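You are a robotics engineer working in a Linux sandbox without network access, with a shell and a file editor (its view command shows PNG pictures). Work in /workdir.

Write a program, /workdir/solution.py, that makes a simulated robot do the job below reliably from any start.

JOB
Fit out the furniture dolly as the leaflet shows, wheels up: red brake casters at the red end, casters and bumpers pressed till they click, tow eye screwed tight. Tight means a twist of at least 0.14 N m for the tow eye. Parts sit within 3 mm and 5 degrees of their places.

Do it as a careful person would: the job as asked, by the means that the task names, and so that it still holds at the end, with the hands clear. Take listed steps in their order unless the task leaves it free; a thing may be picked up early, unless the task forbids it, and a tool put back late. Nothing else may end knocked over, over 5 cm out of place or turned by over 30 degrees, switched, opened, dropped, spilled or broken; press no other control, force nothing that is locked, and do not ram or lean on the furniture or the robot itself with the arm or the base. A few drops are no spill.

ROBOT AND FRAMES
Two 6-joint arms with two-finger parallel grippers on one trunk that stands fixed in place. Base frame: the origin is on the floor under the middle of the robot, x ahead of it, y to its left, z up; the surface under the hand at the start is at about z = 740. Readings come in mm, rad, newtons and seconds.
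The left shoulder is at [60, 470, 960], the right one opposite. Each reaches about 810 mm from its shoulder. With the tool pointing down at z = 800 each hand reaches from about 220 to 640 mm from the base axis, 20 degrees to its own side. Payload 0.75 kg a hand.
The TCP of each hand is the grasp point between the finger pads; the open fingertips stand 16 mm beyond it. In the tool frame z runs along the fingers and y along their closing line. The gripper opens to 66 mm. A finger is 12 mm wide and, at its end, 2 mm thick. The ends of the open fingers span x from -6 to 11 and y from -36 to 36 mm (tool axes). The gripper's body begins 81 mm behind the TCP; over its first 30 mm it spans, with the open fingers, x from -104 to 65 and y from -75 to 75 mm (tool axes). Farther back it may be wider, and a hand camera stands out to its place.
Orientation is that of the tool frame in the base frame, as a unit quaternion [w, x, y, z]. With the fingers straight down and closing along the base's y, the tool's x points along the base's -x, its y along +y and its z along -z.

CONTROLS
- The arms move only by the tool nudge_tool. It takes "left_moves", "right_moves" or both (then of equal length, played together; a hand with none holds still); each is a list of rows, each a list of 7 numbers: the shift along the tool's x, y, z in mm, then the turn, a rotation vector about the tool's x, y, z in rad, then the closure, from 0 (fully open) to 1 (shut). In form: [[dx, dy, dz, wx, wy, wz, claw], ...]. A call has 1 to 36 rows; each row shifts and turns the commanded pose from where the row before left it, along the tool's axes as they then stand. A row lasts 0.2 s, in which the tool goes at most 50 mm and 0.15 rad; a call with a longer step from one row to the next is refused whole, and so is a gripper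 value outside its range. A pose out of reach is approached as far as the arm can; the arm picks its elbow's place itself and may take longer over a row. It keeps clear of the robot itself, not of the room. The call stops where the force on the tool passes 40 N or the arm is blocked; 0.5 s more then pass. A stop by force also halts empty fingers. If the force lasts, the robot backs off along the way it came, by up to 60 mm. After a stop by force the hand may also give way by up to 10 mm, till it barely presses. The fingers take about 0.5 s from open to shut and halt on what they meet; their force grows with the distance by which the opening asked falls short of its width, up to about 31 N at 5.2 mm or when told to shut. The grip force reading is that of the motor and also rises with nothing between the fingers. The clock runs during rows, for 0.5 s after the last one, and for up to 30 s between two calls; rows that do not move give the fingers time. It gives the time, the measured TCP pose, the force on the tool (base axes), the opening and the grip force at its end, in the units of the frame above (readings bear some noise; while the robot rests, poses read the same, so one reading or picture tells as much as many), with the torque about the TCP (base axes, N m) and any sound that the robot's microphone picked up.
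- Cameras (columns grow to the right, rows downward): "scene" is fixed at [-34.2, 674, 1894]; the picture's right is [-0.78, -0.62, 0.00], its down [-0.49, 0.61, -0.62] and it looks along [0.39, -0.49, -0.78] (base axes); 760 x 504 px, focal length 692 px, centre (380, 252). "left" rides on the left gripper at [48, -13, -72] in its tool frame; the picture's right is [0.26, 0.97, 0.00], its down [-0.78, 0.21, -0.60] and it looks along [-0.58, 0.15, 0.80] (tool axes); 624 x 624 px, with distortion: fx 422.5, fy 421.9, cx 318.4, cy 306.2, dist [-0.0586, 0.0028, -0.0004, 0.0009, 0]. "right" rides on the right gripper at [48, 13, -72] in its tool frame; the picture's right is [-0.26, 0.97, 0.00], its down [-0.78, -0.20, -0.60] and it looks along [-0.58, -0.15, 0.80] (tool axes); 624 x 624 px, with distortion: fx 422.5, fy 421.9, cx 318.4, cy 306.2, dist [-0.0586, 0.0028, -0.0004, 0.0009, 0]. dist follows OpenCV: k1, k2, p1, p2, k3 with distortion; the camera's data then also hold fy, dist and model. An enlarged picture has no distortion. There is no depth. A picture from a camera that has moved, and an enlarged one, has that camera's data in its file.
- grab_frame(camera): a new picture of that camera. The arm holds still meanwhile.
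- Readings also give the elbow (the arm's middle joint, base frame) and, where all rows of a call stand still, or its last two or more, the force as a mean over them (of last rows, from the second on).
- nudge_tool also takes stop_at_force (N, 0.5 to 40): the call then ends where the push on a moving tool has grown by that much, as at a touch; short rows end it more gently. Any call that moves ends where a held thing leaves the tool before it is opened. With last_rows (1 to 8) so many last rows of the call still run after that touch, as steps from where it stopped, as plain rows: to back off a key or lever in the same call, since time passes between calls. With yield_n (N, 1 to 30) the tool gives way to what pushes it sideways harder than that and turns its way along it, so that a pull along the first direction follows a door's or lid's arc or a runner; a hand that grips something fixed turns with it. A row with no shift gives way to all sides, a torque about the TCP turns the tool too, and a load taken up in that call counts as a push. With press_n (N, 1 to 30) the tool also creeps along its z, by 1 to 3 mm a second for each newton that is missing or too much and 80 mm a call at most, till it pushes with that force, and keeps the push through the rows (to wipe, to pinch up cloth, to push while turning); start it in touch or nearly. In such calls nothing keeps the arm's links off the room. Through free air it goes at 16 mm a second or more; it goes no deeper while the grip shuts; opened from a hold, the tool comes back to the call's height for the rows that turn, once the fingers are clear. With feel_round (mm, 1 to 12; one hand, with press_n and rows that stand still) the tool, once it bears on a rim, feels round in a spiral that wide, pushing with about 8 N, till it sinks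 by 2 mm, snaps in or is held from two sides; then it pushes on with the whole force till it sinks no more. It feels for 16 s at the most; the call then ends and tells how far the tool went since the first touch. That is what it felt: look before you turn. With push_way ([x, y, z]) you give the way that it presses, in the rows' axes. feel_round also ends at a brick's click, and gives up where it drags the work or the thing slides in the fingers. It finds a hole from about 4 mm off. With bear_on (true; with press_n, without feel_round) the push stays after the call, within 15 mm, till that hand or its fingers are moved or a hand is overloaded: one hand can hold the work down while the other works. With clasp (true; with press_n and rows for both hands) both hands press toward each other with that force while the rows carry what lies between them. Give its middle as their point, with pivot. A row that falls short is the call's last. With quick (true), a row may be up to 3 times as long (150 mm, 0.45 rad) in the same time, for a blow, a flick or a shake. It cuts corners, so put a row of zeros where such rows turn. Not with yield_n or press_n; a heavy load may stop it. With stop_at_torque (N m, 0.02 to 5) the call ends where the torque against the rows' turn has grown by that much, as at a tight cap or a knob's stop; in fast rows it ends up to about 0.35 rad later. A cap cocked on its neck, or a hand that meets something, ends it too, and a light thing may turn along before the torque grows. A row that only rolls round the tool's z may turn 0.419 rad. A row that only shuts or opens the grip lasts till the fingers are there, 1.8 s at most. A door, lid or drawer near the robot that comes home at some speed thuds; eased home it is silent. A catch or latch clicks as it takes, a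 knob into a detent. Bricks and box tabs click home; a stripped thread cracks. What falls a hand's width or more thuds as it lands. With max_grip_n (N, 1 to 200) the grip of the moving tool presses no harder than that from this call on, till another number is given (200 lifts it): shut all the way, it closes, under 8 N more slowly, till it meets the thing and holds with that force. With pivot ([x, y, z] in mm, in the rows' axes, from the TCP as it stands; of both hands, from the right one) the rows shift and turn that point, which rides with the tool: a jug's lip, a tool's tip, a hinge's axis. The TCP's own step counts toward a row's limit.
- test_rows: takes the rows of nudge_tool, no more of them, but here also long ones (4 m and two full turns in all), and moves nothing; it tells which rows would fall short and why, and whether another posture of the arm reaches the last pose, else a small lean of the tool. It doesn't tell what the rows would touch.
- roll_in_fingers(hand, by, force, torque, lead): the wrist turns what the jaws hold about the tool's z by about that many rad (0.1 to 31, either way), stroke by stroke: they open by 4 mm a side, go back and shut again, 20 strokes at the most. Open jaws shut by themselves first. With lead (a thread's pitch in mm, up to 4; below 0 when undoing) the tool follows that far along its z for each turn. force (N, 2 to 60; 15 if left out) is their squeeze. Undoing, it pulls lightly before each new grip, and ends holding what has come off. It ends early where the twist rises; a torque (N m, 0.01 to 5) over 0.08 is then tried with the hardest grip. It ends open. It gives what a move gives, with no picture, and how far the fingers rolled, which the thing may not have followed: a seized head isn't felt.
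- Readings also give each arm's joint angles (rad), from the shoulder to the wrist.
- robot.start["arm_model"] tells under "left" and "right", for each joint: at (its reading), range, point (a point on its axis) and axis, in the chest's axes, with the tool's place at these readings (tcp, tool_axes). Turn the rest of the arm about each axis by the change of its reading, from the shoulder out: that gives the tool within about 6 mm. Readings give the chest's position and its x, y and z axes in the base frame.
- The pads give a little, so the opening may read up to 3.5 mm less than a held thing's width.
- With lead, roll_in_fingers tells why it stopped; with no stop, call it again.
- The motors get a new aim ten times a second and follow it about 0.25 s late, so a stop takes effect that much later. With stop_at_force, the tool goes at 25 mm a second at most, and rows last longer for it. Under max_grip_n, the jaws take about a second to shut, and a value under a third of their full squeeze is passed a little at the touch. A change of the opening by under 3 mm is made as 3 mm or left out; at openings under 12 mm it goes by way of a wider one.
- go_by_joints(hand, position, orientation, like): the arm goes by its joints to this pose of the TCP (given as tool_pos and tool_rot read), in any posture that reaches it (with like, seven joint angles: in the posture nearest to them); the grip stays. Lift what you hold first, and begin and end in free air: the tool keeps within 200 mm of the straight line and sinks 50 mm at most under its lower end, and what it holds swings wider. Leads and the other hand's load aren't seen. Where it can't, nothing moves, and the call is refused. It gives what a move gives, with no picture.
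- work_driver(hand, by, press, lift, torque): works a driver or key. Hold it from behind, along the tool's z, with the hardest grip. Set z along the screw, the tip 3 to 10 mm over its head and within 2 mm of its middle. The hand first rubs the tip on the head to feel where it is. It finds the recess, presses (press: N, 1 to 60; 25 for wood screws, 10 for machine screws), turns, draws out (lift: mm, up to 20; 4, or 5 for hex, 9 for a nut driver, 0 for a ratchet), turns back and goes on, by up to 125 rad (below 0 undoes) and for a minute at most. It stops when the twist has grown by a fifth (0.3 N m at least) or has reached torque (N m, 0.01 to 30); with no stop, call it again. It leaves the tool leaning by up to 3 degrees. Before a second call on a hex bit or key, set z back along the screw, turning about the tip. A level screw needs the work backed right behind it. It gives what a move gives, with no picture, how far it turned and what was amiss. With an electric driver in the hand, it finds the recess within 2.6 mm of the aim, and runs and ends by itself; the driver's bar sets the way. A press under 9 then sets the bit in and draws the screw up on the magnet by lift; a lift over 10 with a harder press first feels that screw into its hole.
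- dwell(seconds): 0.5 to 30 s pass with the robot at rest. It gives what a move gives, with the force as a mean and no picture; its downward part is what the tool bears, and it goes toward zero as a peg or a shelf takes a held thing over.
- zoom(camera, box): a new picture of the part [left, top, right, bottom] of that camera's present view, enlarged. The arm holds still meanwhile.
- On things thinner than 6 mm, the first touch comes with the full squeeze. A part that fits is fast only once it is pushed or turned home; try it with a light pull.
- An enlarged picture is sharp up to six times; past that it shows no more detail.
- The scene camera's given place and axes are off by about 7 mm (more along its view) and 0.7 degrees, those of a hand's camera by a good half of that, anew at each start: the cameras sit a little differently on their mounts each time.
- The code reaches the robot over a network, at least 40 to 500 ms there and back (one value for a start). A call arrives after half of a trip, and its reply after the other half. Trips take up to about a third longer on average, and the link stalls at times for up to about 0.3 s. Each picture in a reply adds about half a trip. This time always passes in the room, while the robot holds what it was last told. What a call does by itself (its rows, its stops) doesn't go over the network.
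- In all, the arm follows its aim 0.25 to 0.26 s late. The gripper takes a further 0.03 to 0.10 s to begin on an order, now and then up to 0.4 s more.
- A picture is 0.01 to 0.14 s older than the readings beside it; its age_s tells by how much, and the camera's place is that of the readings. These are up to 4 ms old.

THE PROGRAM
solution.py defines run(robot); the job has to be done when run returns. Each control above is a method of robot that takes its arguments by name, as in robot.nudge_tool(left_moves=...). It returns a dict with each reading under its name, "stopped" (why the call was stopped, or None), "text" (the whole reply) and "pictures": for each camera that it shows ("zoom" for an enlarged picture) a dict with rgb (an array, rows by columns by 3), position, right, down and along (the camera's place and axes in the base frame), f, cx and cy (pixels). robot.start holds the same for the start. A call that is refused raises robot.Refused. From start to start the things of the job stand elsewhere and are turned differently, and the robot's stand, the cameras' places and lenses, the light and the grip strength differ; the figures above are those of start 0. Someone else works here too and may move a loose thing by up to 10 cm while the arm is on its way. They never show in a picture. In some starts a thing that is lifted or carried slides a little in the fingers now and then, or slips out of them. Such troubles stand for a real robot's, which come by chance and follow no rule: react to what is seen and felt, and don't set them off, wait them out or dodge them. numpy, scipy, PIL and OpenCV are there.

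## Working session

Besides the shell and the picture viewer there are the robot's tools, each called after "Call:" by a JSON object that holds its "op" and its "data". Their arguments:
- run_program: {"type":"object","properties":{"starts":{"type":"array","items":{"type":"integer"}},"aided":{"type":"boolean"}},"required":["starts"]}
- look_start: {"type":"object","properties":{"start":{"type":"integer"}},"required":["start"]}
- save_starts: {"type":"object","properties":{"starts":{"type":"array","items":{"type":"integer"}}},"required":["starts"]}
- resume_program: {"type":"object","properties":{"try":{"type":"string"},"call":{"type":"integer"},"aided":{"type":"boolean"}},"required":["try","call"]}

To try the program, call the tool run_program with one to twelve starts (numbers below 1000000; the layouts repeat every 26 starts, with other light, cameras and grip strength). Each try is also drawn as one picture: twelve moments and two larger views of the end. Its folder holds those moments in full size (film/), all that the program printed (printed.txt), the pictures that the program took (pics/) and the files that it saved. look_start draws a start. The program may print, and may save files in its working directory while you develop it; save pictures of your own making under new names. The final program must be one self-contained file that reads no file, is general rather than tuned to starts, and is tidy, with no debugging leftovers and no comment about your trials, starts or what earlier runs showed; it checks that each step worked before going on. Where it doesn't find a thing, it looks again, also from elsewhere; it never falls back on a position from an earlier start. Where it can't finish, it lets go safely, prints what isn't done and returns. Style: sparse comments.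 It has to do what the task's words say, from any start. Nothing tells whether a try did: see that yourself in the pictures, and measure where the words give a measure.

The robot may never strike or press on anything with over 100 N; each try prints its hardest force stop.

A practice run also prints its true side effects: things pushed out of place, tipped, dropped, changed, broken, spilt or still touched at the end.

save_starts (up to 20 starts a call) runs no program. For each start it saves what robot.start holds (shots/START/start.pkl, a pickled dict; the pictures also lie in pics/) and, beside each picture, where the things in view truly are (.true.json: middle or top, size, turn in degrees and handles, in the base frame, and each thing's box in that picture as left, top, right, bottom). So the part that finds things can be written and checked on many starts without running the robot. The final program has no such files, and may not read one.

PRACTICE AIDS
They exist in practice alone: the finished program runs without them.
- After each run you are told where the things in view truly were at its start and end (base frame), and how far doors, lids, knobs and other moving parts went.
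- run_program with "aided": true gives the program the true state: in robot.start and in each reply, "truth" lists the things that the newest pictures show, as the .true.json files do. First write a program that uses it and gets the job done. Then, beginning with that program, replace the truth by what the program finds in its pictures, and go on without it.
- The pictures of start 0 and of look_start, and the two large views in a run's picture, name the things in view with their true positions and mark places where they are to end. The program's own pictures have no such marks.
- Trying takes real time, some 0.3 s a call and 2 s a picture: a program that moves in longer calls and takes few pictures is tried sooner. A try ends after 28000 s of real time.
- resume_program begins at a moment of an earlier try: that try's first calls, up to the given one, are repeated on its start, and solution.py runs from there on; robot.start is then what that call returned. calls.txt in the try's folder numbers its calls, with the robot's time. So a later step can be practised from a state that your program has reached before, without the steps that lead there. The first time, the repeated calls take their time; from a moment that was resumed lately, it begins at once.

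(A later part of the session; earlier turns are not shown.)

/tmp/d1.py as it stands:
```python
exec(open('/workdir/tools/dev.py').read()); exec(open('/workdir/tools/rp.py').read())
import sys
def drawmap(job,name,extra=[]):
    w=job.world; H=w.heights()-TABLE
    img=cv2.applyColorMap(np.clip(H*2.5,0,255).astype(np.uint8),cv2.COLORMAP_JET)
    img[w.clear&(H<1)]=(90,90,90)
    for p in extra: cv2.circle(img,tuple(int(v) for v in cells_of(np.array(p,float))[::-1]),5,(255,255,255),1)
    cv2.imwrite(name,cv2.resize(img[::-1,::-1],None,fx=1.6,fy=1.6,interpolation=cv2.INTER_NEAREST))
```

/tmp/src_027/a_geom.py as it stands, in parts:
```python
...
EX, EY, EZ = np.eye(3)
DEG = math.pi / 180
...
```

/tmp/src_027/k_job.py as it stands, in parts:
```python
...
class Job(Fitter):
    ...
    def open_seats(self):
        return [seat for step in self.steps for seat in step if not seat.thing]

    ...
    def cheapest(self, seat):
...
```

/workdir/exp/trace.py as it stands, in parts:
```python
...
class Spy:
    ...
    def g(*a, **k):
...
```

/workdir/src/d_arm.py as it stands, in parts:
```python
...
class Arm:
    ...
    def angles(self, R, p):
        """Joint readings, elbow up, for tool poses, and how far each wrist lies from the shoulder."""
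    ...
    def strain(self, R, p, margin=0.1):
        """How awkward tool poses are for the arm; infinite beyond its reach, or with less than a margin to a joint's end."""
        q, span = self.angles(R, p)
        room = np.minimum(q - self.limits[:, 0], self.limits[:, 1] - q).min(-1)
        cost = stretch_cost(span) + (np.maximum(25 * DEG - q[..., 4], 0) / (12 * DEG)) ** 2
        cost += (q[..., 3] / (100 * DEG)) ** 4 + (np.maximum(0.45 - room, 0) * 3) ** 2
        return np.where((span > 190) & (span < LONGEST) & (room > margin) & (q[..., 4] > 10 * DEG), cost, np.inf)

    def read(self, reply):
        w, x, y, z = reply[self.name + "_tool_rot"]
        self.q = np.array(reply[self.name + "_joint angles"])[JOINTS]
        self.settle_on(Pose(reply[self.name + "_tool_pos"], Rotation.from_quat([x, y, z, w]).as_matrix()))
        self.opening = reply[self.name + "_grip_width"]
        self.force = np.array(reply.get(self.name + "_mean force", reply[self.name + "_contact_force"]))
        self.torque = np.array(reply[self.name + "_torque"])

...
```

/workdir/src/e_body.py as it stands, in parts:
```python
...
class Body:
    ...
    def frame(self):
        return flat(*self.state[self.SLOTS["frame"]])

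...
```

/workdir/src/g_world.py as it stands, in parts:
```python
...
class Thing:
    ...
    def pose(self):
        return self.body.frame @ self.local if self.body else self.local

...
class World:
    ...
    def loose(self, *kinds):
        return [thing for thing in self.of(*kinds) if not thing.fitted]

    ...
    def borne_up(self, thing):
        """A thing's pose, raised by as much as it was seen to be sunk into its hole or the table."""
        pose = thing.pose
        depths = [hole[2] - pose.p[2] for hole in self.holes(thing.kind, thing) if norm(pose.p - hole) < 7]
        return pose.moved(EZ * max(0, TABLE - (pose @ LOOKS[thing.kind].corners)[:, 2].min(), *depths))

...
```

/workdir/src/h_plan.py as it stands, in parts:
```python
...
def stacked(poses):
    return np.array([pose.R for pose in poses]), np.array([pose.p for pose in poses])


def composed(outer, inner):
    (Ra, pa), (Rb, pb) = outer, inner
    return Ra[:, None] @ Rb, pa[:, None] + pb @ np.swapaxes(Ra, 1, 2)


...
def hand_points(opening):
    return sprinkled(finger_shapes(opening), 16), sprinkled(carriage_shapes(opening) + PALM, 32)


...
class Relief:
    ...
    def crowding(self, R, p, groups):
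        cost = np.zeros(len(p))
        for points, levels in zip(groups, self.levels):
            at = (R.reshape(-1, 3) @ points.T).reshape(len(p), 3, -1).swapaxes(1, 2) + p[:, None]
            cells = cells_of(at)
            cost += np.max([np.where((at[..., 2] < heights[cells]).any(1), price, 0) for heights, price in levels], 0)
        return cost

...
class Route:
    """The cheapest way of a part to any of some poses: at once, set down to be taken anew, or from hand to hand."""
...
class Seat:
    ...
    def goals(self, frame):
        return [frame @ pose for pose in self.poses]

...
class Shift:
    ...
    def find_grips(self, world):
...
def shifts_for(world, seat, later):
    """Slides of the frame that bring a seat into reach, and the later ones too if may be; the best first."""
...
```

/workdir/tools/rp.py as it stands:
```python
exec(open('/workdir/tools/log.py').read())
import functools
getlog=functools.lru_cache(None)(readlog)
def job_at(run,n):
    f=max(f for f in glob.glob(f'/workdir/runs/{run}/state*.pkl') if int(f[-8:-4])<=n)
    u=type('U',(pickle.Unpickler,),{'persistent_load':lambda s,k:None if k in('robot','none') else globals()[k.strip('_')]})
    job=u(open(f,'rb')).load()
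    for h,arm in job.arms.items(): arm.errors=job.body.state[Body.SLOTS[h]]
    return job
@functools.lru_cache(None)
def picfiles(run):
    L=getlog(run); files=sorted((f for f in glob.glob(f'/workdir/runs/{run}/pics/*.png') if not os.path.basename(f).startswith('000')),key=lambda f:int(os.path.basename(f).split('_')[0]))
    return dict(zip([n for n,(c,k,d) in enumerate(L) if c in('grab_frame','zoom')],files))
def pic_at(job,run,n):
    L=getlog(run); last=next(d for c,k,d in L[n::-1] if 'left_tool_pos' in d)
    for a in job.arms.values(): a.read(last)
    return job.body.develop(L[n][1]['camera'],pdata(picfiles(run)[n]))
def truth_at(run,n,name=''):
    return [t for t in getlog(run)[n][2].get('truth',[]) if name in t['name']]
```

```bash
cd /workdir && cat src/g_world.py
```

```text
# ---------------------------------------------------------------- what stands on the table

FIXTURES = ("bushing block", "caster block", "tray")
PLAIN, FAINT = ("brake caster", "bumper", "bushing"), ("plain caster", "eye")   # the faint ones are as grey as the table
PARTS = PLAIN + FAINT
WANTED = {"bushing block": 1, "caster block": 1, "tray": 1, "brake caster": 2, "plain caster": 2, "bumper": 2, "bushing": 4, "eye": 1}
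FULL_MERIT = {"frame": 12000, "bushing block": 3000, "caster block": 2000, "tray": 6000, "brake caster": 700,
              "plain caster": 500, "bumper": 1500, "bushing": 300, "eye": 150}
FULL_SCORE = {"frame": 0.7, "caster block": 0.7, "tray": 0.8, "brake caster": 0.85, "plain caster": 0.85, "eye": 0.85,
              "bushing": 0.9}
DECK = 200.0, 834.0                        # the front and the top of the robot's own deck
CELL, MAP_LOW, MAP_HIGH = 3.0, vec(90, -720), vec(870, 690)
MAP = np.stack(np.meshgrid(*[np.arange(a, b, CELL) for a, b in zip(MAP_LOW, MAP_HIGH)], indexing="ij"), -1)
MAP_POINTS = np.dstack([MAP, np.full(MAP.shape[:2], TABLE)])


def spun(pose, step=20, period=360):
    return [pose.turned(turn(EZ * angle * DEG)) for angle in range(0, period, step)]


def cells_of(points):
    at = np.clip(np.rint((points[..., :2] - MAP_LOW) / CELL).astype(int), 0, np.subtract(MAP.shape[:2], 1))
    return at[..., 0], at[..., 1]


def heights_of(scene):
    heights = np.full(MAP.shape[:2], TABLE, np.float32)
    tops = [pose @ solid.corners for solids, pose in scene for solid in solids]
    for corners in sorted(tops, key=lambda corners: corners[:, 2].max()):
        outline = cv2.convexHull(np.stack(cells_of(corners)[::-1], 1).astype(np.int32))
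        cv2.fillConvexPoly(heights, outline, float(max(corners[:, 2].max(), TABLE)))
    return heights


def widened(heights, radius):
    size = 2 * round(radius / CELL) + 1
    return cv2.dilate(heights, cv2.getStructuringElement(cv2.MORPH_ELLIPSE, (size, size)))


def room_from(blocked):
    return ndimage.distance_transform_edt(~blocked) * CELL


def quality(kind, fit):
    return fit.score / FULL_SCORE.get(kind, 1) * min(fit.merit / FULL_MERIT[kind], 1)


class Thing:
    """A block or a part. One that sits on the frame keeps its pose in the frame's axes."""

    def __init__(self, kind, pose):
        self.kind, self.home, self.failed = kind, pose, []
        self.fitted, self.clicks = False, 0
        self.place(pose)

    def place(self, pose, body=None):
        self.local, self.body = pose, body

    @property
    def pose(self):
        return self.body.frame @ self.local if self.body else self.local

    @property
    def middle(self):
        corners = LOOKS[self.kind].corners
        return self.pose @ ((corners.min(0) + corners.max(0)) / 2)


class Find:
    def __init__(self, kind, fit, evidence, odds):
        self.kind, self.fit, self.evidence, self.odds = kind, fit, evidence, odds
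        self.middle, self.checks = Thing(kind, fit.pose).middle, {}

    @property
    def quality(self):
        return self.odds * quality(self.kind, self.fit)


class World:
    def __init__(self, body):
        self.body, self.things, self.first_yaw = body, [], body.frame.yaw
        self.front, self.left, self.refuted = 240.0, 520.0, []
        self.clear = np.zeros(MAP.shape[:2], bool)
        self.beyond, self.leeway = np.zeros(MAP.shape[:2]), np.inf

    def of(self, *kinds):
        return [thing for thing in self.things if thing.kind in kinds]

    def loose(self, *kinds):
        return [thing for thing in self.of(*kinds) if not thing.fitted]

    def missing(self, kinds=PARTS):
        return [kind for kind in kinds if len(self.of(kind)) < WANTED[kind]]

    def scene(self, without=None, near=None):
        things = [thing for thing in self.things if thing is not without
                  and (near is None or norm((thing.middle - near)[:2]) < 190)]
        return [(SHAPES["frame"], self.body.frame)] + [(SHAPES[thing.kind], thing.pose) for thing in things]

    def inside(self, points):
        right = min([thing.pose.p[1] - 230 for thing in self.of("caster block")], default=-560)
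        x, y = points[..., 0], points[..., 1]
        return (x > self.front - 15) & (x < 790) & (y > right) & (y < self.left + 15) & (self.beyond[cells_of(points)] < self.leeway)

    def holes(self, kind, without=None):
        holes = []
        if kind in (*CASTERS, "eye"):
            holes += [block.pose @ hole for block in self.of("caster block") for hole in CASTER_HOLES]
        if kind == "bushing":
            holes += [self.body.frame @ socket for socket in SOCKETS]
            holes += [block.pose @ hole for block in self.of("bushing block") for hole in BUSHING_HOLES]
        if kind == "eye":
            holes += [self.body.frame @ (INSERT + 4 * EZ)] + [block.pose @ EYE_HOLE for block in self.of("bushing block")]
        taken = [thing.pose.p for thing in self.things if thing is not without and thing.kind not in FIXTURES]
        return [hole for hole in holes if all(norm(hole - point) > 20 for point in taken)]

    def in_hole(self, thing, pose):
        return tilt_of(pose.R) < 20 * DEG and any(norm(pose.p - hole) < 7 for hole in self.holes(thing.kind, thing))

    def borne_up(self, thing):
        """A thing's pose, raised by as much as it was seen to be sunk into its hole or the table."""
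        pose = thing.pose
        depths = [hole[2] - pose.p[2] for hole in self.holes(thing.kind, thing) if norm(pose.p - hole) < 7]
        return pose.moved(EZ * max(0, TABLE - (pose @ LOOKS[thing.kind].corners)[:, 2].min(), *depths))

    def block_under(self, point):
        for block in self.of(*FIXTURES[:2]):
            if np.all(np.abs(block.pose.inv() @ point - EZ * BLOCK_TOP) < (50, 68, 6)):
                return block

    def on_frame(self, point):
        return np.all(np.abs(self.body.frame.inv() @ point)[:2] < (165, 112))

    def settle(self, thing, pose):
        """Note where a loose thing is. On the frame it goes along with it, and a block takes along what stands in it."""
        for part in self.loose(*PARTS) if thing.kind in FIXTURES else ():
            if self.block_under(part.pose.p) is thing:
                part.place(pose @ thing.pose.inv() @ part.pose)
        local = self.body.frame.inv() @ pose
        carried = self.on_frame(pose.p) and (local @ LOOKS[thing.kind].corners)[:, 2].min() > 6
        thing.place(*((local, self.body) if carried else (pose,)))

    def level(self):
        heights = heights_of(self.scene()[:1] + [(SHAPES[block.kind], block.pose) for block in self.of(*FIXTURES)])
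        return lambda point: heights[cells_of(point)]

    def finds(self, picture, kinds, propped=False):
        """What a picture shows of the missing things: those that rest by themselves, or those propped against another."""
        kinds = [kind for kind in self.missing(kinds) if LOOKS[kind].propped or not propped]
        if not kinds:
            return []
        found, level, evidence = [], self.level(), Evidence(picture, self.scene(), even="tray" not in kinds)
        near = room_from(heights_of(self.scene()) > TABLE) < (55 if propped else np.inf)
        for kind in kinds:
            count, holes = WANTED[kind] - len(self.of(kind)) + 3 + propped, [] if propped else self.holes(kind)
            for fit in evidence.search(kind, lambda points: self.inside(points) & near[cells_of(points)], count, holes,
                                       level if kind in PARTS and not propped else lambda point: TABLE, propped):
                if norm(fit.pose.p - picture.pose.p) > 400 and any(kind == k and norm(fit.pose.p - p) < 20 for k, p in self.refuted):
                    continue
                upright = tilt_of(fit.pose.R) < 20 * DEG
                odds = 1.0 if upright != (kind in CASTERS) else 0.6 if kind == "eye" else 0.85
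                found.append(Find(kind, fit, evidence, 1.15 if upright and any(norm(fit.pose.p - hole) < 7 for hole in holes) else odds))
        return found

    def has_room_for(self, find):
        rivals, room = (FIXTURES, 70) if find.kind in FIXTURES else (PARTS, 20)
        return self.missing([find.kind]) and all(norm(find.middle - other.middle) > room for other in self.of(*rivals))

    def map_table(self, pictures, leeway):
        taken = heights_of(self.scene()) > TABLE
        xs, ys = MAP[taken].T
        fronts, lefts, unshaded, clear = [], [], room_from(taken) > 20, np.zeros_like(taken)
        for picture in pictures:
            evidence = Evidence(picture, self.scene())
            pixels = picture.project(MAP_POINTS)
            seen = picture.has_in_view(MAP_POINTS) & (sample(evidence.bare.astype(np.float32), pixels / evidence.STEP) > 0.99)
            clear |= seen & (sample(evidence.unexplained.astype(np.float32), pixels / evidence.STEP) < 2.5)
            tone = np.where((seen & unshaded)[..., None], tones(picture.colours(pixels)) * (1, 2.5, 2.5), np.nan)
            rows, columns = MAP[:, 0, 0], MAP[0, :, 1]
            fronts += first_edge(tone[rows < xs.min() + 15][::-1][:, np.abs(columns) < 420], rows[rows < xs.min() + 15][::-1])
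            lefts += first_edge(tone[(rows > xs.min()) & (rows < 760)][:, columns > ys.max() - 15].swapaxes(0, 1),
                                columns[columns > ys.max() - 15])
        self.front = sorted(fronts)[len(fronts) // 2] if fronts else xs.min() - 10
        self.left = sorted(lefts)[(len(lefts) - 1) // 2] if lefts else ys.max() + 10
        # Behind and to the right of the job's things stand the leaflet and other work.
        outline = np.concatenate([MAP[taken], [(MAP_LOW[0], ys.min() - 30), (MAP_LOW[0], MAP_HIGH[1]), (xs.max() - 30, MAP_HIGH[1])]])
        area = np.zeros(MAP.shape[:2], np.uint8)
        cv2.fillConvexPoly(area, cv2.convexHull(np.stack(cells_of(outline)[::-1], 1).astype(np.int32)), 1)
        self.beyond, self.leeway = room_from(area > 0), leeway
        self.clear = (ndimage.binary_closing(clear, iterations=2) | ndimage.binary_dilation(taken, iterations=5))
        self.clear &= (MAP[..., 0] > self.front) & (MAP[..., 1] < self.left) & (self.beyond < 10)

    def backdrop(self):
        return np.where(MAP[..., 0] < DECK[0], DECK[1], TABLE + np.clip(2.2 * (self.beyond - 18), 0, 190)).astype(np.float32)

    def heights(self, without=None):
        return np.maximum(heights_of(self.scene(without)), self.backdrop())

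    def on_table(self, thing, stances=None, avoid=False, count=16, arms=None):
        if stances is None:
            stances = [LOOKS[thing.kind].stances[(1 if thing.pose.R[2, 1] < 0 else 2) if thing.kind in CASTERS else 0]]
        turned = []
        for stance in stances:
            corners = stance @ LOOKS[thing.kind].corners
            turned += [spin @ stance.moved(-(corners.min(0) + corners.max(0)) / 2 * (1, 1, 0)) for spin in spun(Pose(), 30)]
        outlines = np.array([pose @ part_points(thing.kind) for pose in turned])
        room = room_from(~self.clear | (heights_of(self.scene(thing)) > TABLE) | avoid)
        points = MAP_POINTS[::3, ::3][room[::3, ::3] > 30]
        far = np.max([np.linalg.norm(points - arm.shoulder, axis=1) for arm in arms or self.body.arms.values()], 0)
        spots, poses = [], []
        far = np.maximum(far, 480) + 50 * self.hazard(thing, points)
        for point in points[np.argsort(far - 2 * np.minimum(room[cells_of(points)], 65))]:
            if len(spots) < count and all(norm(point - spot) > 30 + 4 * len(spots) for spot in spots):
                fitting = np.flatnonzero(room[cells_of(outlines + point)].min(1) > 16)
                spots += [point] * bool(len(fitting))
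                poses += [turned[k].moved(point) for k in fitting]
        return poses

    def rests(self, thing, goal, due):
        """Poses in which a part may be set down on its way; in the frame only if its step is due."""
        holes = [hole for hole in self.holes(thing.kind, thing) if (due or self.block_under(hole)) and norm(hole - goal) > 20]
        poses = [pose for hole in holes for pose in spun(Pose(hole), 30) if thing.kind != "bushing" or norm(hole - thing.pose.p) > 10]
        if thing.kind in CASTERS:
            others = [other.pose @ AXLE for other in self.loose(*CASTERS) if other is not thing]
            poses = [pose for pose in poses if all(norm(pose @ AXLE - axle) > 60 for axle in others)]
        if thing.kind in (*CASTERS, "eye"):
            return poses + (self.on_table(thing, count=10) if tilt_of(thing.pose.R) > 60 * DEG else [])
        poses += self.on_table(thing)
        # What lies the wrong way up or round is turned in two steps.
        if tilt_of(thing.pose.R) > 60 * DEG:
            poses += self.on_table(thing, LOOKS[thing.kind].stances[slice(3, None) if thing.kind == "bumper" else slice(1, 2)], count=5)
        return poses

    def hazard(self, thing, points):
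        """The cost of leaving a part at each of these points: on the table a bushing may topple and roll."""
        x, y, z = points.T
        margin = np.minimum(x - self.front, self.left - y)
        return (thing.kind == "bushing") * (z < TABLE + SHANK + 3) * (1 + np.maximum(130 - margin, 0) / 30)


def first_edge(tone, places):
    change = tone[3:] - tone[:-3]
    strength = [norm(np.median(line[np.isfinite(line[:, 0])], 0)) if np.isfinite(line[:, 0]).sum() > 0.4 * len(line) else -1 for line in change]
    for k in range(2, len(strength) - 1):
        if strength[k] > 0.05 and strength[k] >= strength[k + 1] and 0 <= strength[k - 2] < strength[k]:
            return [(places[k] + places[k + 3]) / 2]
    return []
```

```bash
cd /workdir && cat > /tmp/r2.py <<'E'
exec(open('/tmp/d1.py').read())
job=job_at('028_start25',401); w=job.world; kind='bushing'
th=w.loose(kind)[0]; print(th.pose.p, th.pose.R[:,2], w.borne_up(th).p, job.body.frame.p, job.body.frame.yaw/DEG)
seat=[s for s in job.open_seats() if s.kind==kind][0]
r=Route(w,th,seat.goals(job.body.frame))
grips=r.grips; pose=w.borne_up(th)
R,p=composed(stacked([pose]),stacked([g.tool for g in grips]))
for h,arm in job.arms.items():
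    q,span=arm.angles(R[0],p[0]); s=arm.strain(R[0],p[0],0.04); s2=arm.strain(R[0],p[0]+35*EZ,0.04)
    print(h,arm.limits.round(2).tolist())
    for k in np.argsort(span)[:8]:
        print(h,k,(q[k]/DEG).round(),span[k].round(),s[k].round(1),s2[k].round(1),r.relief.crowding(R[0][k:k+1],p[0][k:k+1],hand_points(grips[k].gape)),r.relief.crowding(R[0][k:k+1],p[0][k:k+1],hand_points(38)), r.to_go[h][k].round(1), R[0][k][:,2].round(2))
drawmap(job,'/tmp/a.png',[th.pose.p])
E
python3 /tmp/r2.py
```

```text
[652.17  39.85 768.07] [ 0.01 -0.01  1.  ] [652.17  39.85 768.09] [476.83  30.28 740.  ] -86.6635533493109
left [[-3.05, 3.05], [-1.82, 1.22], [0.03, 3.11], [-3.05, 3.05], [-1.83, 2.2], [-3.05, 3.05]]
left 98 [  38.   74.   59. -163.   45.  167.] 555.0 inf inf [inf] [inf] inf [ 0.88 -0.48 -0.01]
left 99 [  38.   75.   58. -163.   45.  -13.] 557.0 inf inf [inf] [inf] inf [ 0.88 -0.48 -0.01]
left 72 [  30.   75.   56.  156.   45. -163.] 560.0 inf inf [inf] [inf] inf [ 0.66 -0.75 -0.01]
left 73 [ 30.  76.  56. 156.  45.  17.] 562.0 inf inf [inf] [inf] inf [ 0.66 -0.75 -0.01]
left 79 [  37.   65.   51.  -26.   16. -149.] 570.0 2.0 1.2 [inf] [inf] 7.1 [ 0.69 -0.37 -0.62]
left 78 [ 37.  65.  49. -24.  18.  28.] 574.0 2.0 1.3 [inf] [inf] 2.6 [ 0.69 -0.37 -0.62]
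left 53 [ 31.  66.  49.  43.  21. 127.] 574.0 1.8 1.2 [inf] [inf] 7.6 [ 0.51 -0.59 -0.62]
left 52 [ 31.  66.  47.  41.  22. -50.] 577.0 2.0 1.4 [inf] [inf] 2.6 [ 0.51 -0.59 -0.62]
right [[-3.05, 3.05], [-1.82, 1.22], [0.03, 3.11], [-3.05, 3.05], [-1.83, 2.2], [-3.05, 3.05]]
right 176 [  44.   89.   26. -150.   27.  154.] 601.0 inf inf [inf] [inf] inf [ 0.86  0.52 -0.  ]
right 202 [  37.   90.   25.  151.   28. -153.] 602.0 inf inf [inf] [inf] inf [0.63 0.78 0.  ]
right 177 [  44.   91.   23. -149.   27.  -27.] 603.0 inf inf [inf] [inf] inf [ 0.86  0.52 -0.  ]
right 203 [ 37.  92.  21. 150.  27.  28.] 604.0 inf inf [inf] [inf] inf [0.63 0.78 0.  ]
right 157 [  43.   80.   19.  -16.   29. -157.] 615.0 inf inf [inf] [inf] inf [ 0.67  0.41 -0.62]
right 183 [ 37.  80.  19.  24.  29. 152.] 616.0 inf inf [inf] [inf] inf [ 0.49  0.62 -0.61]
right 156 [ 43.  80.  19. -16.  29.  22.] 619.0 inf inf [inf] [inf] inf [ 0.67  0.41 -0.62]
right 182 [ 38.  80.  19.  23.  30. -28.] 619.0 inf inf [inf] [inf] inf [ 0.49  0.62 -0.61]
```

```bash
cd /workdir && cat src/k_job.py
```

```text
# ---------------------------------------------------------------- the job

LEEWAY = 44.0                              # mm by which a block may end out of its place


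    """A part is nowhere to be found."""


class Job(Fitter):
    def __init__(self, robot):
        super().__init__(robot)
        self.steps = leaflet_steps()

    def open_seats(self):
        return [seat for step in self.steps for seat in step if not seat.thing]

    def bring(self, thing, goals, finish, mounting=True):
        """Carry a part to one of the poses that `goals` gives and do `finish` there."""
        if thing not in map(self.carried, HANDS) and self.loads:
            self.empty_hands()
        for _ in range(9):
            if not self.loads:
                self.take(thing, goals, mounting)
            hand = next(iter(self.loads))
            arm = self.arms[hand]
            cost, step, pose, taken = Route(self.world, thing, goals(), mounting, self.loads[hand][1]).next(hand)
            if not np.isfinite(cost):
                break
            self.make_room_for(arm)
            with contextlib.suppress(Slid):
                if step == "goal":
                    return finish(arm, pose)
                if step == "rest":
                    self.set_down(arm, pose)
                else:
                    self.hand_over(arm, pose, taken)
        raise Trouble(f"there is no way for the {thing.kind}")

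    def cheapest(self, seat):
        frame = self.body.frame
        things = self.world.loose(seat.kind)
        begun = [thing for thing in things if seat.holds(thing, frame)]
        things = [thing for thing in things if thing in map(self.carried, HANDS)] or begun or things
        routes = [Route(self.world, thing, seat.goals(frame)) for thing in things]
        costs = [route.taking()[0] for route in routes]
        if min(costs) > RELAY + 1:
            costs = [route.first()[0] for route in routes]
        return min(costs) if borne(self.world, stacked([frame]), seat.point)[0] else np.inf, routes[np.argmin(costs)].thing

    def clear_away(self, things, area):
        world = self.world
        for thing in things:
            places = world.on_table(thing, avoid=area, count=30)
            places += [pose for hole in world.holes(thing.kind) if world.block_under(hole) and not area[cells_of(hole)]
                       for pose in spun(Pose(hole), 30)]
            if not places:
                raise Trouble("there is no room on the table")
            self.bring(thing, lambda: places, self.set_down, mounting=False)

    def draw_near(self, eye):
        """Where no hand can hold the eye plumb, draw its block a little nearer by it; tells whether that was done."""
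        world, shoulder = self.world, self.nearer_arm(eye.pose.p).shoulder
        block, toward = world.block_under(eye.pose.p), (shoulder - eye.pose.p) * (1, 1, 0)
        if not block or norm(toward) < 592 or norm(block.pose.p - block.home.p) > LEEWAY - 12:
            return False
        way = unit(toward) * min(norm(toward) - 560, LEEWAY - norm(block.pose.p - block.home.p))
        swept = widened(heights_of([(SHAPES[block.kind], block.pose.moved(way * share)) for share in (0.5, 1)]), 12) > TABLE
        self.clear_away([thing for thing in world.loose("bushing", "bumper") if not thing.body and not world.block_under(thing.pose.p)
                         and swept[cells_of(thing.pose @ part_points(thing.kind))].any()], swept)

        def goals():
            """The ring ends in line with the arm, so that the fingers may lean as they take its faces."""
            poses = [eye.pose.moved(way).turned(turn(EZ * angle * DEG)) for angle in range(-75, 76, 5)]
            return [pose for pose in poses if abs(pose.R[:, 0] @ unit(way)) > math.cos(27 * DEG)]

        arm = self.grasp(eye, goals, False)
        start, poses = self.held_pose(arm), goals()
        end = poses[Relief(world.heights(eye)).cost(arm, poses, [self.loads[arm.name][1].narrowed()], 0).argmin()]
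        end, grip = Pose(start.p + way, turn(EZ * (end.yaw - eye.pose.yaw)) @ start.R), self.loads[arm.name][1]
        path = [arm.solve(start.toward(end, share) @ grip.tool) for share in np.linspace(0, 1, 17)[1:]]
        self.push_along(arm, end, path, 0)
        world.settle(block, block.pose.moved((self.held_pose(arm).p - start.p) * (1, 1, 0)))
        self.let_go(arm, flat(*eye.pose.p[:2], self.held_pose(arm).yaw, eye.pose.p[2]))
        eye.failed.clear()
        return True

    def shift_frame(self, seat, cost):
        """Move the frame if that makes a seat much easier to fill; tells whether it did."""
        body, world, slot = self.body, self.world, Body.SLOTS["frame"]
        here = body.state[slot].copy()
        for shift in itertools.islice(shifts_for(world, seat, [other for other in self.open_seats() if other is not seat]), 10):
            if shift.find_grips(world) > 10:
                continue
            body.state[slot] = (*shift.path[-1].p[:2], shift.path[-1].yaw)
            gain = min(cost, TOO_HARD) - self.cheapest(seat)[0] - RELAY * (1 + len(shift.in_the_way))
            body.state[slot] = here
            if gain > 0:
                self.clear_away(shift.in_the_way, shift.swept())
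                self.slide_frame(shift)
                return True
        return False

    def next_seat(self, step):
        """The farthest seat first, so that nothing is in the way; of the bumpers the nearer, before the frame is moved."""
        def distance(seat):
            parts = self.world.loose(seat.kind)
            arms = [self.nearer_arm(thing.middle) for thing in parts]
            return min(norm(self.body.frame @ seat.point - arm.shoulder) for arm in arms)

        return (min if step[0].kind == "bumper" else max)((seat for seat in step if not seat.thing), key=distance)

    def fill_one(self, step):
        kind = step[0].kind
        if self.last_seen is not None:
            self.search(PARTS, [], [])
        for _ in range(2):
            if not self.world.loose(kind):
                self.search([kind], [], [])
        if not self.world.loose(kind):
            raise Gone(f"no {kind} is to be found")
        seat = self.next_seat(step)
        cost, thing = self.cheapest(seat)
        if not self.loads and (kind == "eye" and self.draw_near(thing) or cost > 7.5 and self.shift_frame(seat, cost)):
            return
        if not borne(self.world, stacked([self.body.frame]), seat.point)[0]:
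            raise Trouble("the frame overhangs the table")
        fit = {"bushing": self.drop_in, "eye": self.screw_in}.get(kind, self.press_home)

        def goals():
            return seat.goals(self.body.frame)

        # A part that already stands in its seat is worked on there, but taken out every third time.
        begun = not self.loads and seat.holds(thing, self.body.frame)
        seat.tries += begun
        if begun and kind == "eye":
            done = self.screw_on(thing, seat)
        elif begun and seat.tries % 3:
            done = fit(self.grasp(thing, goals, False), max(goals(), key=lambda goal: np.trace(goal.R.T @ thing.pose.R)), seat)
        else:
            done = self.bring(thing, goals, lambda arm, goal: fit(arm, goal, seat))
        if done:
            seat.thing, thing.fitted = thing, True
            thing.place(flat(*seat.point[:2], (self.body.frame.inv() @ thing.pose).yaw, seat.point[2]), self.body)

    def come_up(self):
        body = self.body
        for hand, (thing, grip) in list(self.loads.items()):
            arm = self.arms[hand]
            body.play({arm: arm.still(2)})
            if arm.opening < grip.width - 4.5:
                self.last_seen = self.held_pose(arm).p * (1, 1, 0) + EZ * TABLE
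                self.world.things.remove(thing)
                del self.loads[hand]
            elif arm.tool.p[2] < 870:
                self.lift(arm, 35)
        free = [arm for hand, arm in self.arms.items() if hand not in self.loads]
        body.follow({arm: [arm.tool.moved(EZ * np.clip(890 - arm.tool.p[2], 0, 60))] for arm in free})
        body.grip(OPENING, *free)

    def empty_hands(self):
        self.come_up()
        for hand in list(self.loads):
            self.lay_down(self.arms[hand])

    def lay_down(self, arm):
        thing, grip = self.loads[arm.name]
        stances = LOOKS[thing.kind].stances[thing.kind in CASTERS:] + [resting(thing.kind, -self.held_pose(arm).R[2])]
        relief = Relief(self.world.heights(thing))
        back = [thing.pose] * bool(not thing.body or self.world.in_hole(thing, thing.pose))
        for poses in itertools.chain([back], (self.world.on_table(thing, [stance], arms=[arm]) for stance in stances)):
            cost = relief.cost(arm, poses, [grip.narrowed()])[:, 0] if poses else [np.inf]
            if np.isfinite(min(cost)):
                self.make_room_for(arm)
                with contextlib.suppress(Trouble):
                    return self.set_down(arm, poses[np.argmin(cost)])
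                if not self.loads or arm.opening < grip.width - 4.5:
                    break
                self.lift(arm, 35)
        raise Trouble(f"the {thing.kind} cannot be put down")

    def work(self):
        try:
            self.survey()
        except Trouble:
            self.come_up()
            self.survey()
        for step in self.steps:
            for _ in range(6 + 4 * len(step)):
                if all(seat.thing for seat in step):
                    break
                try:
                    self.fill_one(step)
                except Trouble as trouble:
                    self.recover(trouble)
            if not all(seat.thing for seat in step):
                return

    def recover(self, trouble):
        for _ in range(3):
            try:
                if isinstance(trouble, Lost):
                    self.come_up()
                    self.find_anew()
                    trouble = None
                return self.empty_hands()
            except Lost as lost:
                trouble = lost
            except Trouble:
                continue

    def withdraw(self):
        """End with empty hands, clear of the work. A part for which no place is found is lowered where it is."""
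        with contextlib.suppress(Trouble):
            self.empty_hands()
        for arm in [self.arms[hand] for hand in self.loads]:
            held = self.held_pose(arm)
            with contextlib.suppress(Trouble):
                self.feel_down(arm, Pose((*held.p[:2], TABLE), held.R), 0, gently=True)
            self.let_go(arm, self.held_pose(arm))
        self.send(WAIT)


def run(robot):
    job = Job(robot)
    try:
        job.work()
    except (Trouble, Gone) as trouble:
        print("Stopped:", trouble)
    with contextlib.suppress(Trouble):
        job.withdraw()
    left = [seat.name for seat in job.open_seats()]
    print("Not done: " + "; ".join(left) if left else "The dolly is fitted out.")
```

View /tmp/a.png

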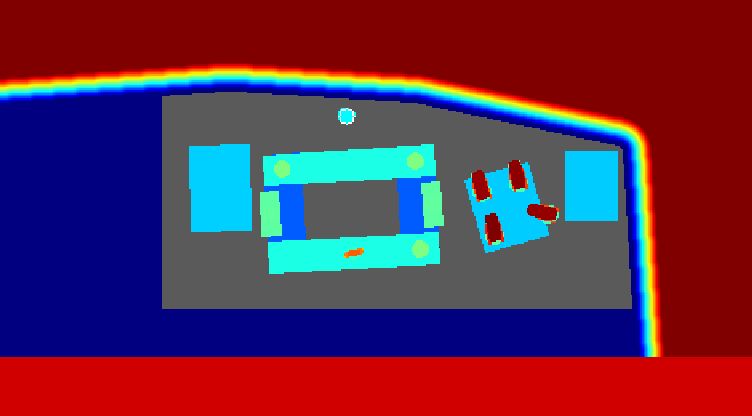

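```bash
cd /workdir && cat >> /tmp/r2.py <<'E'
for t in truth_at('028_start25',0): print(t['name'],t.get('middle',t.get('top')),t.get('turn'))
import time
later=[o for o in job.open_seats() if o is not seat]
slot=Body.SLOTS['frame']; here=job.body.state[slot].copy()
for shift in itertools.islice(shifts_for(w,seat,later),14):
    g=shift.find_grips(w)
    job.body.state[slot]=(*shift.path[-1].p[:2],shift.path[-1].yaw)
    print(shift.path[-1].p.round(),round(shift.path[-1].yaw/DEG),round(g,1),job.cheapest(seat)[0],len(shift.in_the_way))
    job.body.state[slot]=here
print(w.front)
E
python3 /tmp/r2.py | tail -36; sed -n 1,87p src/c_parts.py
```

```text
right 203 [ 37.  92.  21. 150.  27.  28.] 604.0 inf inf [inf] [inf] inf [0.63 0.78 0.  ]
right 157 [  43.   80.   19.  -16.   29. -157.] 615.0 inf inf [inf] [inf] inf [ 0.67  0.41 -0.62]
right 183 [ 37.  80.  19.  24.  29. 152.] 616.0 inf inf [inf] [inf] inf [ 0.49  0.62 -0.61]
right 156 [ 43.  80.  19. -16.  29.  22.] 619.0 inf inf [inf] [inf] inf [ 0.67  0.41 -0.62]
right 182 [ 38.  80.  19.  23.  30. -28.] 619.0 inf inf [inf] [inf] inf [ 0.49  0.62 -0.61]
dolly frame None None
caster bushing None None
caster bushing None None
caster bushing None None
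caster bushing None None
plain caster None None
plain caster None None
brake caster None None
brake caster None None
end bumper None None
end bumper None None
tow eye None None
caster wheel None None
caster wheel None None
bushing block None None
caster wheel None None
[462.  15. 740.] -87 0.4 inf 0
[477.   0. 740.] -80 0.4 inf 0
[432.  15. 740.] -80 0.4 5.065261481320357 0
[447. -15. 740.] -80 0.4 5.565260097450289 0
[417.   0. 740.] -87 0.4 5.065339497081457 0
[477.   0. 740.] -94 1.0 inf 0
[432.  15. 740.] -94 0.4 6.57996285115252 0
[447.   0. 740.] -66 0.4 5.065304316545624 0
[402.  30. 740.] -87 0.4 5.065358740534071 0
[462.  15. 740.] -73 0.4 6.568260424677616 0
[462.  15. 740.] -101 1.0 inf 0
[417.  30. 740.] -101 0.4 5.466345510895224 0
[432.  15. 740.] -108 1.0 inf 0
[372.   0. 740.] -101 1.0 5.065563666591161 0
289.5


# ---------------------------------------------------------------- the things, in their own axes (mm)

RAIL_TOP, BAR_TOP, BLOCK_TOP = 41.0, 22.0, 34.0
FLANGE, SHANK, STEM, EYE_SHANK, RING = 10.0, 28.0, 30.0, 11.0, 22.0
SOCKETS = [vec(x, y, RAIL_TOP) for x in (-125, 125) for y in (-82.5, 82.5)]
INSERT = vec(0, -82.5, RAIL_TOP)
PIN_X, PIN_Y, PIN_HEIGHT = 152.3, 24.0, 17.0
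AXLE = vec(14, 0, 43)


def frame_shape():
    solids = [disc(8, "brass", INSERT, used=False), disc(4.15, "hole", INSERT, thick=0.12)]
    for side in (-1, 1):
        solids += [box((-160, 160), (55 * side, 110 * side), (BAR_TOP, RAIL_TOP), "wood"),
                   box((90 * side, 160 * side), (-110, 110), (2, BAR_TOP), "red" if side > 0 else "wood"),
                   box((91 * side, 159 * side), (-109, 109), (0, 2), "void", used=False),
                   box((147.5, 159), (56.5 * side, 108.5 * side), (RAIL_TOP, RAIL_TOP + 0.06), "red")]
        for end in (-1, 1):
            solids += [disc(4, "screw", (101 * end, y * side, RAIL_TOP), thick=0.5) for y in (65.5, 99.5)]
            solids.append(lathe([(3, 0), (3, PIN_HEIGHT - 4), (1.5, PIN_HEIGHT)], "steel",
                                (PIN_X * end, PIN_Y * side, BAR_TOP), sides=12, used=False))
    return solids + [disc(9.25, "hole", socket) for socket in SOCKETS]


def bushing_shape():
    return [lathe([(14.3, 0), (14.3, FLANGE)], "white"), disc(7.4, "bore", (0, 0, FLANGE)),
            lathe([(7.35, -SHANK), (9.15, 3 - SHANK), (9.15, 0)], "white")]


def bumper_shape():
    return [box((-17, 17), (-40, 40), (0, 25.8), "black"), box((-12.2, 12.2), (-12.2, 12.2), (25.8, 26), "yellow"),
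            *[disc(3.9, "void", (0, y, 25.8)) for y in (-PIN_Y, PIN_Y)]]


def caster_shape(paint):
    tread = [(22.5, -9), (24.25, -8.25), (25, -6.5), (25, 6.5), (24.25, 8.25), (22.5, 9)]
    plate = [(-13.8, 12), (13.6, 12)] + [(AXLE[0] + 7.7 * math.cos(a), AXLE[2] + 7.7 * math.sin(a))
                                         for a in np.arange(5) * math.pi / 4]
    solids = [lathe(tread, paint, AXLE, EY), lathe([(15, -9.2), (15, 9.2)], "hub", AXLE, EY),
              lathe([(14, 0), (16, 2), (16, 10), (14, 12)], "steel"),
              lathe([(3.2, -STEM), (5, 6 - STEM), (5, 0)], "steel", sides=16)]
    solids += [Solid([(x, side * y, z) for x, z in plate for y in (10.8, 12.8)], "steel") for side in (-1, 1)]
    return solids + [box((12, 40), (-10.5, 10.5), (11.7, 15.5), "red")] * (paint == "red")


def eye_shape():
    ring = [[((13.9 + 3.9 * math.cos(b)) * math.cos(a), 3.9 * math.sin(b), RING + (13.9 + 3.9 * math.cos(b)) * math.sin(a))
             for b in np.arange(12) * math.pi / 6] for a in np.arange(15) * math.pi / 7]
    return [lathe([(9.8, 0), (9.8, 2.9)], "steel"), disc(9.8, "screw", (0, 0, 2.9)),
            lathe([(3, -EYE_SHANK), (4, 1 - EYE_SHANK), (4, 0)], "steel", sides=16),
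            *[Solid(a + b, "steel") for a, b in zip(ring, ring[1:])]]


def block_shape(half, holes, radius):
    return [box((-half[0], half[0]), (-half[1], half[1]), (0, BLOCK_TOP), "block"),
            *[disc(radius, "hole", hole) for hole in holes]]


def finger_shapes(opening):
    wedge = [(8.4, -0.07, 16), (-1.6, -0.07, 16), (8.3, 1.85, 16), (-1.6, 1.85, 16),
             (22.7, 7.2, -36), (-19.9, 4.9, -36), (18.9, 24.25, -36), (-19.9, 24.25, -36)]
    return [Solid([(x, side * (opening / 2 + y), z) for x, y, z in wedge], "finger") for side in (-1, 1)]


def carriage_shapes(opening):
    steps = [(5, -36), (27, -36), (-5, -55), (42, -70), (-5, -81), (42, -81)]
    return [Solid([(x, side * (opening / 2 + y), z) for x in (-24, 24) for y, z in steps], "finger") for side in (-1, 1)]


PALM = [box((-30, 30), (-62, 62), (-111, -81), "finger"), box((-104, -50), (-21, 21), (-140, -88), "finger"),
        box((30, 65), (-28, 28), (-100, -66), "finger"), box((-35, 35), (-35, 35), (-215, -111), "finger")]


def hand_shapes(opening):
    return finger_shapes(opening) + carriage_shapes(opening) + PALM


BUSHING_HOLES = [vec(x, y, BLOCK_TOP) for x in (-30, 30) for y in (-55, 0)]
EYE_HOLE = vec(0, 55, BLOCK_TOP)
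CASTER_HOLES = [vec(x, y, BLOCK_TOP) for x in (-35, 35) for y in (-40, 40)]
SHAPES = {"frame": frame_shape(), "bushing": bushing_shape(), "bumper": bumper_shape(), "eye": eye_shape(),
          "plain caster": caster_shape("grey"), "brake caster": caster_shape("red"),
          "bushing block": block_shape((55, 80), BUSHING_HOLES, 9.8),
          "caster block": block_shape((60, 70), CASTER_HOLES, 6.2),
          "tray": [box((-64, 64), (-49, 49), (0, 28), "tray")]}
```

```bash
cd /workdir && cat src/b_model.py
```

```text
# ---------------------------------------------------------------- shapes

PAINT = {"table": (140, 140, 140), "wood": (206, 167, 121), "red": (185, 73, 71), "hole": (39, 26, 15),
         "white": (238, 236, 232), "black": (58, 58, 61), "void": (14, 14, 14), "yellow": (229, 193, 67),
         "grey": (115, 117, 122), "hub": (68, 67, 69), "block": (146, 114, 91), "screw": (195, 196, 199),
         "steel": (140, 133, 127), "brass": (180, 150, 70), "bore": (103, 99, 94), "finger": (26, 26, 28),
         "tray": (93, 95, 100)}
PAINT_INDEX = {name: i for i, name in enumerate(PAINT)}
COLOURS = np.array(list(PAINT.values()), float)
DARK = [PAINT_INDEX[name] for name in ("hole", "black", "void", "finger", "hub")]
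SHINY = [PAINT_INDEX[name] for name in ("steel", "brass")]


def rebound(rays, normal):
    """How steeply rays rise once a mirror has turned them."""
    return rays[..., 2] - 2 * np.sum(rays * normal, -1) * normal[..., 2]


def shaded(paint, normal):
    return COLOURS[paint] * (0.6 + 0.4 * np.clip(normal[..., 2:], 0, 1))


class Solid:
    def __init__(self, points, paint, used=True):
        points = np.asarray(points, float)
        hull = ConvexHull(points)
        self.paint, self.used = PAINT_INDEX[paint], used
        self.corners = points[hull.vertices]
        self.planes = hull.equations[np.unique(hull.equations.round(5), axis=0, return_index=True)[1]]
        self.centre = (points.min(0) + points.max(0)) / 2
        self.radius = np.linalg.norm(points - self.centre, axis=1).max() + 0.1
        face, corner = np.nonzero(hull.neighbors > np.arange(len(hull.neighbors))[:, None])
        sides = np.stack([hull.equations[face], hull.equations[hull.neighbors[face, corner]]], 1)
        ends = np.stack([points[hull.simplices[face, (corner + k) % 3]] for k in (1, 2)], 1)
        bend = np.sum(sides[:, 0, :3] * sides[:, 1, :3], 1)
        real = bend < 0.99995
        self.sides, self.ends, self.sharp = sides[real], ends[real], bend[real] < 0.5

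    def outline(self, eye):
        front = self.sides[..., :3] @ eye + self.sides[..., 3] > 0
        return self.ends[(front[:, 0] != front[:, 1]) | (front[:, 0] & self.sharp)]

    def hit(self, eye, rays):
        """Distance along each unit ray, infinite for a miss, and the normal met."""
        slope = rays @ self.planes[:, :3].T
        slope[np.abs(slope) < 1e-9] = 1e-9
        at = -(self.planes[:, :3] @ eye + self.planes[:, 3]) / slope
        entry = np.where(slope < 0, at, -np.inf)
        first = entry.max(1)
        met = (first < np.where(slope > 0, at, np.inf).min(1)) & (first > 0)
        return np.where(met, first, np.inf), self.planes[entry.argmax(1), :3]

    def distance(self, points):
        return (points @ self.planes[:, :3].T + self.planes[:, 3]).max(-1)


def box(xs, ys, zs, paint, used=True):
    return Solid(list(itertools.product(xs, ys, zs)), paint, used)


def lathe(profile, paint, at=(0, 0, 0), axis=EZ, sides=32, used=True):
    angles = np.arange(sides) * 2 * math.pi / sides
    grow = 2 / (1 + math.cos(math.pi / sides))
    points = [(r * grow * math.cos(a), r * grow * math.sin(a), z) for r, z in profile for a in angles]
    return Solid(Pose(at, swing(EZ, axis)) @ points, paint, used)


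def disc(radius, paint, at, axis=EZ, thick=0.06, used=True):
    return lathe([(radius, 0), (radius, thick)], paint, at, axis, 24, used)


def cast(scene, eye, rays):
    """What the rays meet first among (solids, pose) pairs: distance, paint and normal."""
    reach, paint = np.full(len(rays), np.inf), np.zeros(len(rays), int)
    normal = np.tile(EZ, (len(rays), 1))
    for solids, pose in scene:
        local_eye, local_rays = pose.inv() @ eye, rays @ pose.R
        offsets = np.array([solid.centre for solid in solids]) - local_eye
        near = (offsets @ local_rays.T) ** 2 > (np.sum(offsets ** 2, 1) - [solid.radius ** 2 for solid in solids])[:, None]
        for k in np.flatnonzero(near.any(1)):
            tried = np.flatnonzero(near[k])
            distance, met = solids[k].hit(local_eye, local_rays[tried])
            nearer = distance < reach[tried]
            won = tried[nearer]
            reach[won], paint[won], normal[won] = distance[nearer], solids[k].paint, met[nearer] @ pose.R.T
    return reach, paint, normal


# ---------------------------------------------------------------- fitting a shape to a picture

class Edges:
    """Points on the visible edges of a shape, with the change of colour expected across each."""

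    def __init__(self, picture, solids, pose, others=(), spacing=5.0, backdrop="table", margin=0):
        to_camera = picture.pose.inv() @ pose
        ends = np.concatenate([s.outline(to_camera.inv().p) for s in solids if s.used])
        length = np.linalg.norm(ends[:, 1] - ends[:, 0], axis=1)
        which = np.repeat(np.arange(len(ends)), np.ceil(length / 0.5).astype(int))
        share = (np.arange(len(which)) - np.searchsorted(which, which) + 0.5) / np.bincount(which)[which]
        way = unit(ends[which, 1] - ends[which, 0])
        points = ends[which, 0] + way * (share * length[which])[:, None]
        seen = to_camera @ points
        pixels = picture.pixels(seen)
        along = picture.pixels(to_camera @ (points + 0.5 * way)) - pixels
        run = np.cumsum(np.minimum(np.linalg.norm(along, axis=1), spacing))
        keep = (np.diff(np.floor(run / spacing), prepend=0) > 0) & (seen[:, 2] > 15)
        keep &= np.all(np.abs(seen[:, :2]) < 1.2 * seen[:, 2:], 1)
        keep &= np.all((pixels > -margin) & (pixels < picture.size + margin), 1)
        points, seen, pixels = points[keep], seen[keep], pixels[keep]
        across = unit(along[keep])[:, ::-1] * (1, -1)

        rays = [unit(seen)] + [unit(picture.rays(pixels + side * 1.3 * across)) for side in (1, -1)]
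        rays = np.array(rays) @ picture.pose.R.T
        reach, paint, normal = cast([(solids, pose), *others], picture.pose.p, rays.reshape(-1, 3))
        reach, paint, normal = reach.reshape(3, -1), paint.reshape(3, -1)[1:], normal.reshape(3, -1, 3)[1:]
        beyond = np.isinf(reach[1:])
        paint[beyond] = PAINT_INDEX[backdrop or "table"]
        colour, shiny, dark = shaded(paint, normal), np.isin(paint, SHINY), np.isin(paint, DARK).any(0)
        # Steel that faces down or sideways mirrors what lies behind it, a little darker.
        mirrors = shiny & (rebound(rays[1:], normal) < -0.3)
        colour = np.where((mirrors & ~dark)[..., None], 0.75 * colour[::-1], colour)
        hue = unit(colour[0]) - unit(colour[1])
        by_hue = (np.linalg.norm(hue, axis=1) > 0.1) & ~dark
        step = colour[0] - colour[1]
        probe = np.where(by_hue[:, None], unit(hue), np.sign(step.sum(1, keepdims=True) + 1e-6) * unit(np.ones(3)))
        contrast = np.sum(probe * step, 1) / (colour.mean((0, 2)) + 15)
        loose = (shiny & ~mirrors).any(0) & ~by_hue & ~dark
        loose |= (paint == PAINT_INDEX["white"]).any(0) & ~by_hue & (contrast < 0.2)
        if backdrop is None:
            loose |= beyond.any(0) & ~dark
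        loose &= paint[0] != paint[1]
        keep = (reach[0] > np.linalg.norm(seen, axis=1) - 0.4) & (loose | (contrast > 0.1)) & ~shiny.all(0)
        if not np.isin(PAINT_INDEX["finger"], [s.paint for s in solids]):
            keep &= (paint != PAINT_INDEX["finger"]).all(0)
        self.points, self.pixels, self.across = points[keep], pixels[keep], across[keep]
        self.probe, self.loose = probe[keep], loose[keep]
        self.contrast = np.where(loose, 0.4, np.clip(contrast, 0.15, 1.0))[keep]
        self.weight = np.where(loose, 0.4, np.where(paint[0] == paint[1], 0.4, 1.0))[keep]

    def response(self, picture, pixels, sigma, pick=slice(None)):
        """How well the picture shows each edge at these pixels (edges by places by 2); 1 is as expected."""
        reach = self.across[pick, None] * (0.6 + 0.9 * sigma)
        ahead, behind = picture.colours(pixels + reach, sigma), picture.colours(pixels - reach, sigma)
        change = ahead - behind
        value = np.where(self.loose[pick, None], np.linalg.norm(change, axis=2), np.sum(change * self.probe[pick, None], 2))
        light = ndimage.uniform_filter1d((ahead + behind).mean(2) / 2, 5, axis=1, mode="nearest") + 15
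        return value / light / (0.6 * self.contrast[pick, None]) * picture.shows(pixels)


def spread(shift, tilt, spin=None, axes=None):
    """Covariance of a pose's error: a shift in mm and a turn in degrees."""
    angles = np.broadcast_to(tilt, 3) if spin is None else (tilt, tilt, spin)
    cov = np.diag(np.r_[np.broadcast_to(shift, 3), np.array(angles) * DEG] ** 2)
    both = np.kron(np.eye(2), np.eye(3) if axes is None else axes)
    return both @ cov @ both.T


def skew(v):
    return np.cross(np.eye(3), v)


def about(cov, lever):
    """The same covariance told at a point that lies `lever` from the first."""
    move = np.eye(6)
    move[:3, 3:] = -skew(lever)
    return move @ cov @ move.T


def gap(pose, base):
    return np.r_[pose.p - base.p, rotvec(pose.R @ base.R.T)]


def stepped(pose, delta):
    return Pose(pose.p + delta[:3], turn(delta[3:]) @ pose.R)


class Fit:
    def __init__(self, pose, information=None, score=0.0, count=0):
        self.pose, self.score, self.count = pose, score, count
        self.merit = self.rank = 0.0
        self.information = np.zeros((6, 6)) if information is None else information


def pixel_slopes(picture, edges, pose):
    arms = edges.points @ pose.R.T
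    moves = [np.tile(e, (len(arms), 1)) for e in np.eye(3)] + [np.cross(e, arms) for e in np.eye(3)]
    here = picture.project(arms + pose.p)
    steps = [0.05] * 3 + [0.0005] * 3
    return here, np.stack([np.sum((picture.project(arms + pose.p + m * s) - here) * edges.across, 1) / s
                           for m, s in zip(moves, steps)], 1)


def slide(picture, solids, pose, radius, others=(), backdrop="table", best=1, points=260):
    """Turns of the line of sight, up to `radius` pixels, that lay the shape best on the picture."""
    edges = Edges(picture, solids, pose, others, 4.0, backdrop, margin=radius / 2)
    if len(edges.points) < 8:
        return []
    pick = slice(None, None, max(1, len(edges.points) // points))
    pitch = 2.0 if radius <= 24 else 3.0 if radius <= 70 else 4.0
    steps = np.arange(-math.ceil(radius / pitch), math.ceil(radius / pitch) + 1) * pitch
    shifts = np.stack(np.meshgrid(steps, steps), -1).reshape(-1, 2)
    value = np.clip(edges.response(picture, edges.pixels[pick, None] + shifts, pitch * 0.8, pick), -0.3, 0.8)
    score = (edges.weight[pick] @ value / edges.weight[pick].sum()).reshape(len(steps), -1)
    peaks = np.flatnonzero(score == ndimage.maximum_filter(score, 5))
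    middle, found = edges.pixels.mean(0), []
    for i in peaks[np.argsort(-score.flat[peaks])][:best]:
        sight = unit(picture.rays(np.array([middle, middle + shifts[i]]))) @ picture.pose.R.T
        found.append((score.flat[i], swing(*sight)))
    return found


def refine(picture, solids, pose, cov, others=(), backdrop="table", prior=None, reaches=(9, 6, 4, 3, 2.5)):
    """Least squares on the edges' offsets, held to the prior pose by its covariance."""
    prior, stiffness = prior or pose, np.linalg.inv(cov)
    fit, edges = Fit(pose), None
    for level, reach in enumerate(reaches):
        if level % 2 == 0:
            edges = Edges(picture, solids, pose, others, 4.0, backdrop)
            if len(edges.points) < 8:
                return Fit(pose)
        here, slopes = pixel_slopes(picture, edges, pose)
        offsets = np.linspace(-reach, reach, 2 * int(2 * reach) + 1)
        value = edges.response(picture, here[:, None] + offsets[:, None] * edges.across[:, None], 1.2 if reach > 4 else 0.7)
        peak = (value[:, 1:-1] >= value[:, :-2]) & (value[:, 1:-1] > value[:, 2:])
        merit = peak * np.minimum(value[:, 1:-1], 0.8 + 0.2 * value[:, 1:-1]) * np.exp(-0.7 * (offsets[1:-1] / reach) ** 2)
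        at, rows = merit.argmax(1) + 1, np.arange(len(here))
        left, top, right = value[rows, at - 1], value[rows, at], value[rows, at + 1]
        offset = offsets[at] + (offsets[1] - offsets[0]) * 0.5 * np.clip((right - left) / (2 * top - left - right + 1e-9), -1, 1)
        strength = np.clip((top - 0.15) / 0.4, 0, 1) * (merit.max(1) > 0) * edges.weight
        delta, lag = np.zeros(6), gap(pose, prior)
        for scale in (0.6 * reach, 0.4 * reach, 0.3 * reach, 0.3 * reach):
            weight = strength / (1 + ((offset - slopes @ delta) / scale) ** 2) ** 2
            information = slopes.T @ (slopes * weight[:, None]) / 1.5 ** 2
            delta = np.linalg.solve(information + stiffness, slopes.T @ (weight * offset) / 1.5 ** 2 - stiffness @ lag)
        pose = stepped(pose, delta)
        good = strength * (np.abs(offset - slopes @ delta) < 1.5)
        in_view = edges.weight * picture.shows(here)
        fit = Fit(pose, information, good.sum() / max(in_view.sum(), 8), good.sum())
    return fit


def locate(picture, solids, guesses, cov, radius, others=(), backdrop="table", tries=2):
    """The best fit of a shape near any of the guessed poses; one far from its guess has to be the better for it."""
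    starts = [(score, guess, R) for guess in guesses
              for score, R in slide(picture, solids, guess, radius, others, backdrop, tries)]
    starts.sort(key=lambda start: -start[0])
    fits = {Fit(guesses[0]): 0.0}
    for score, guess, R in starts[:tries]:
        if score > 0.6 * starts[0][0]:
            moved = Pose(guess.turned(R, picture.pose.p).p, guess.R)
            eased = cov + spread(norm(moved.p - guess.p) / 2, 0)
            fit = refine(picture, solids, moved, eased, others, backdrop, guess)
            fits[fit] = min(0.006 * gap(fit.pose, guess) @ np.linalg.solve(cov, gap(fit.pose, guess)), 0.12)
    return max(fits, key=lambda fit: (fit.score - fits[fit]) * min(fit.count, 40))
```

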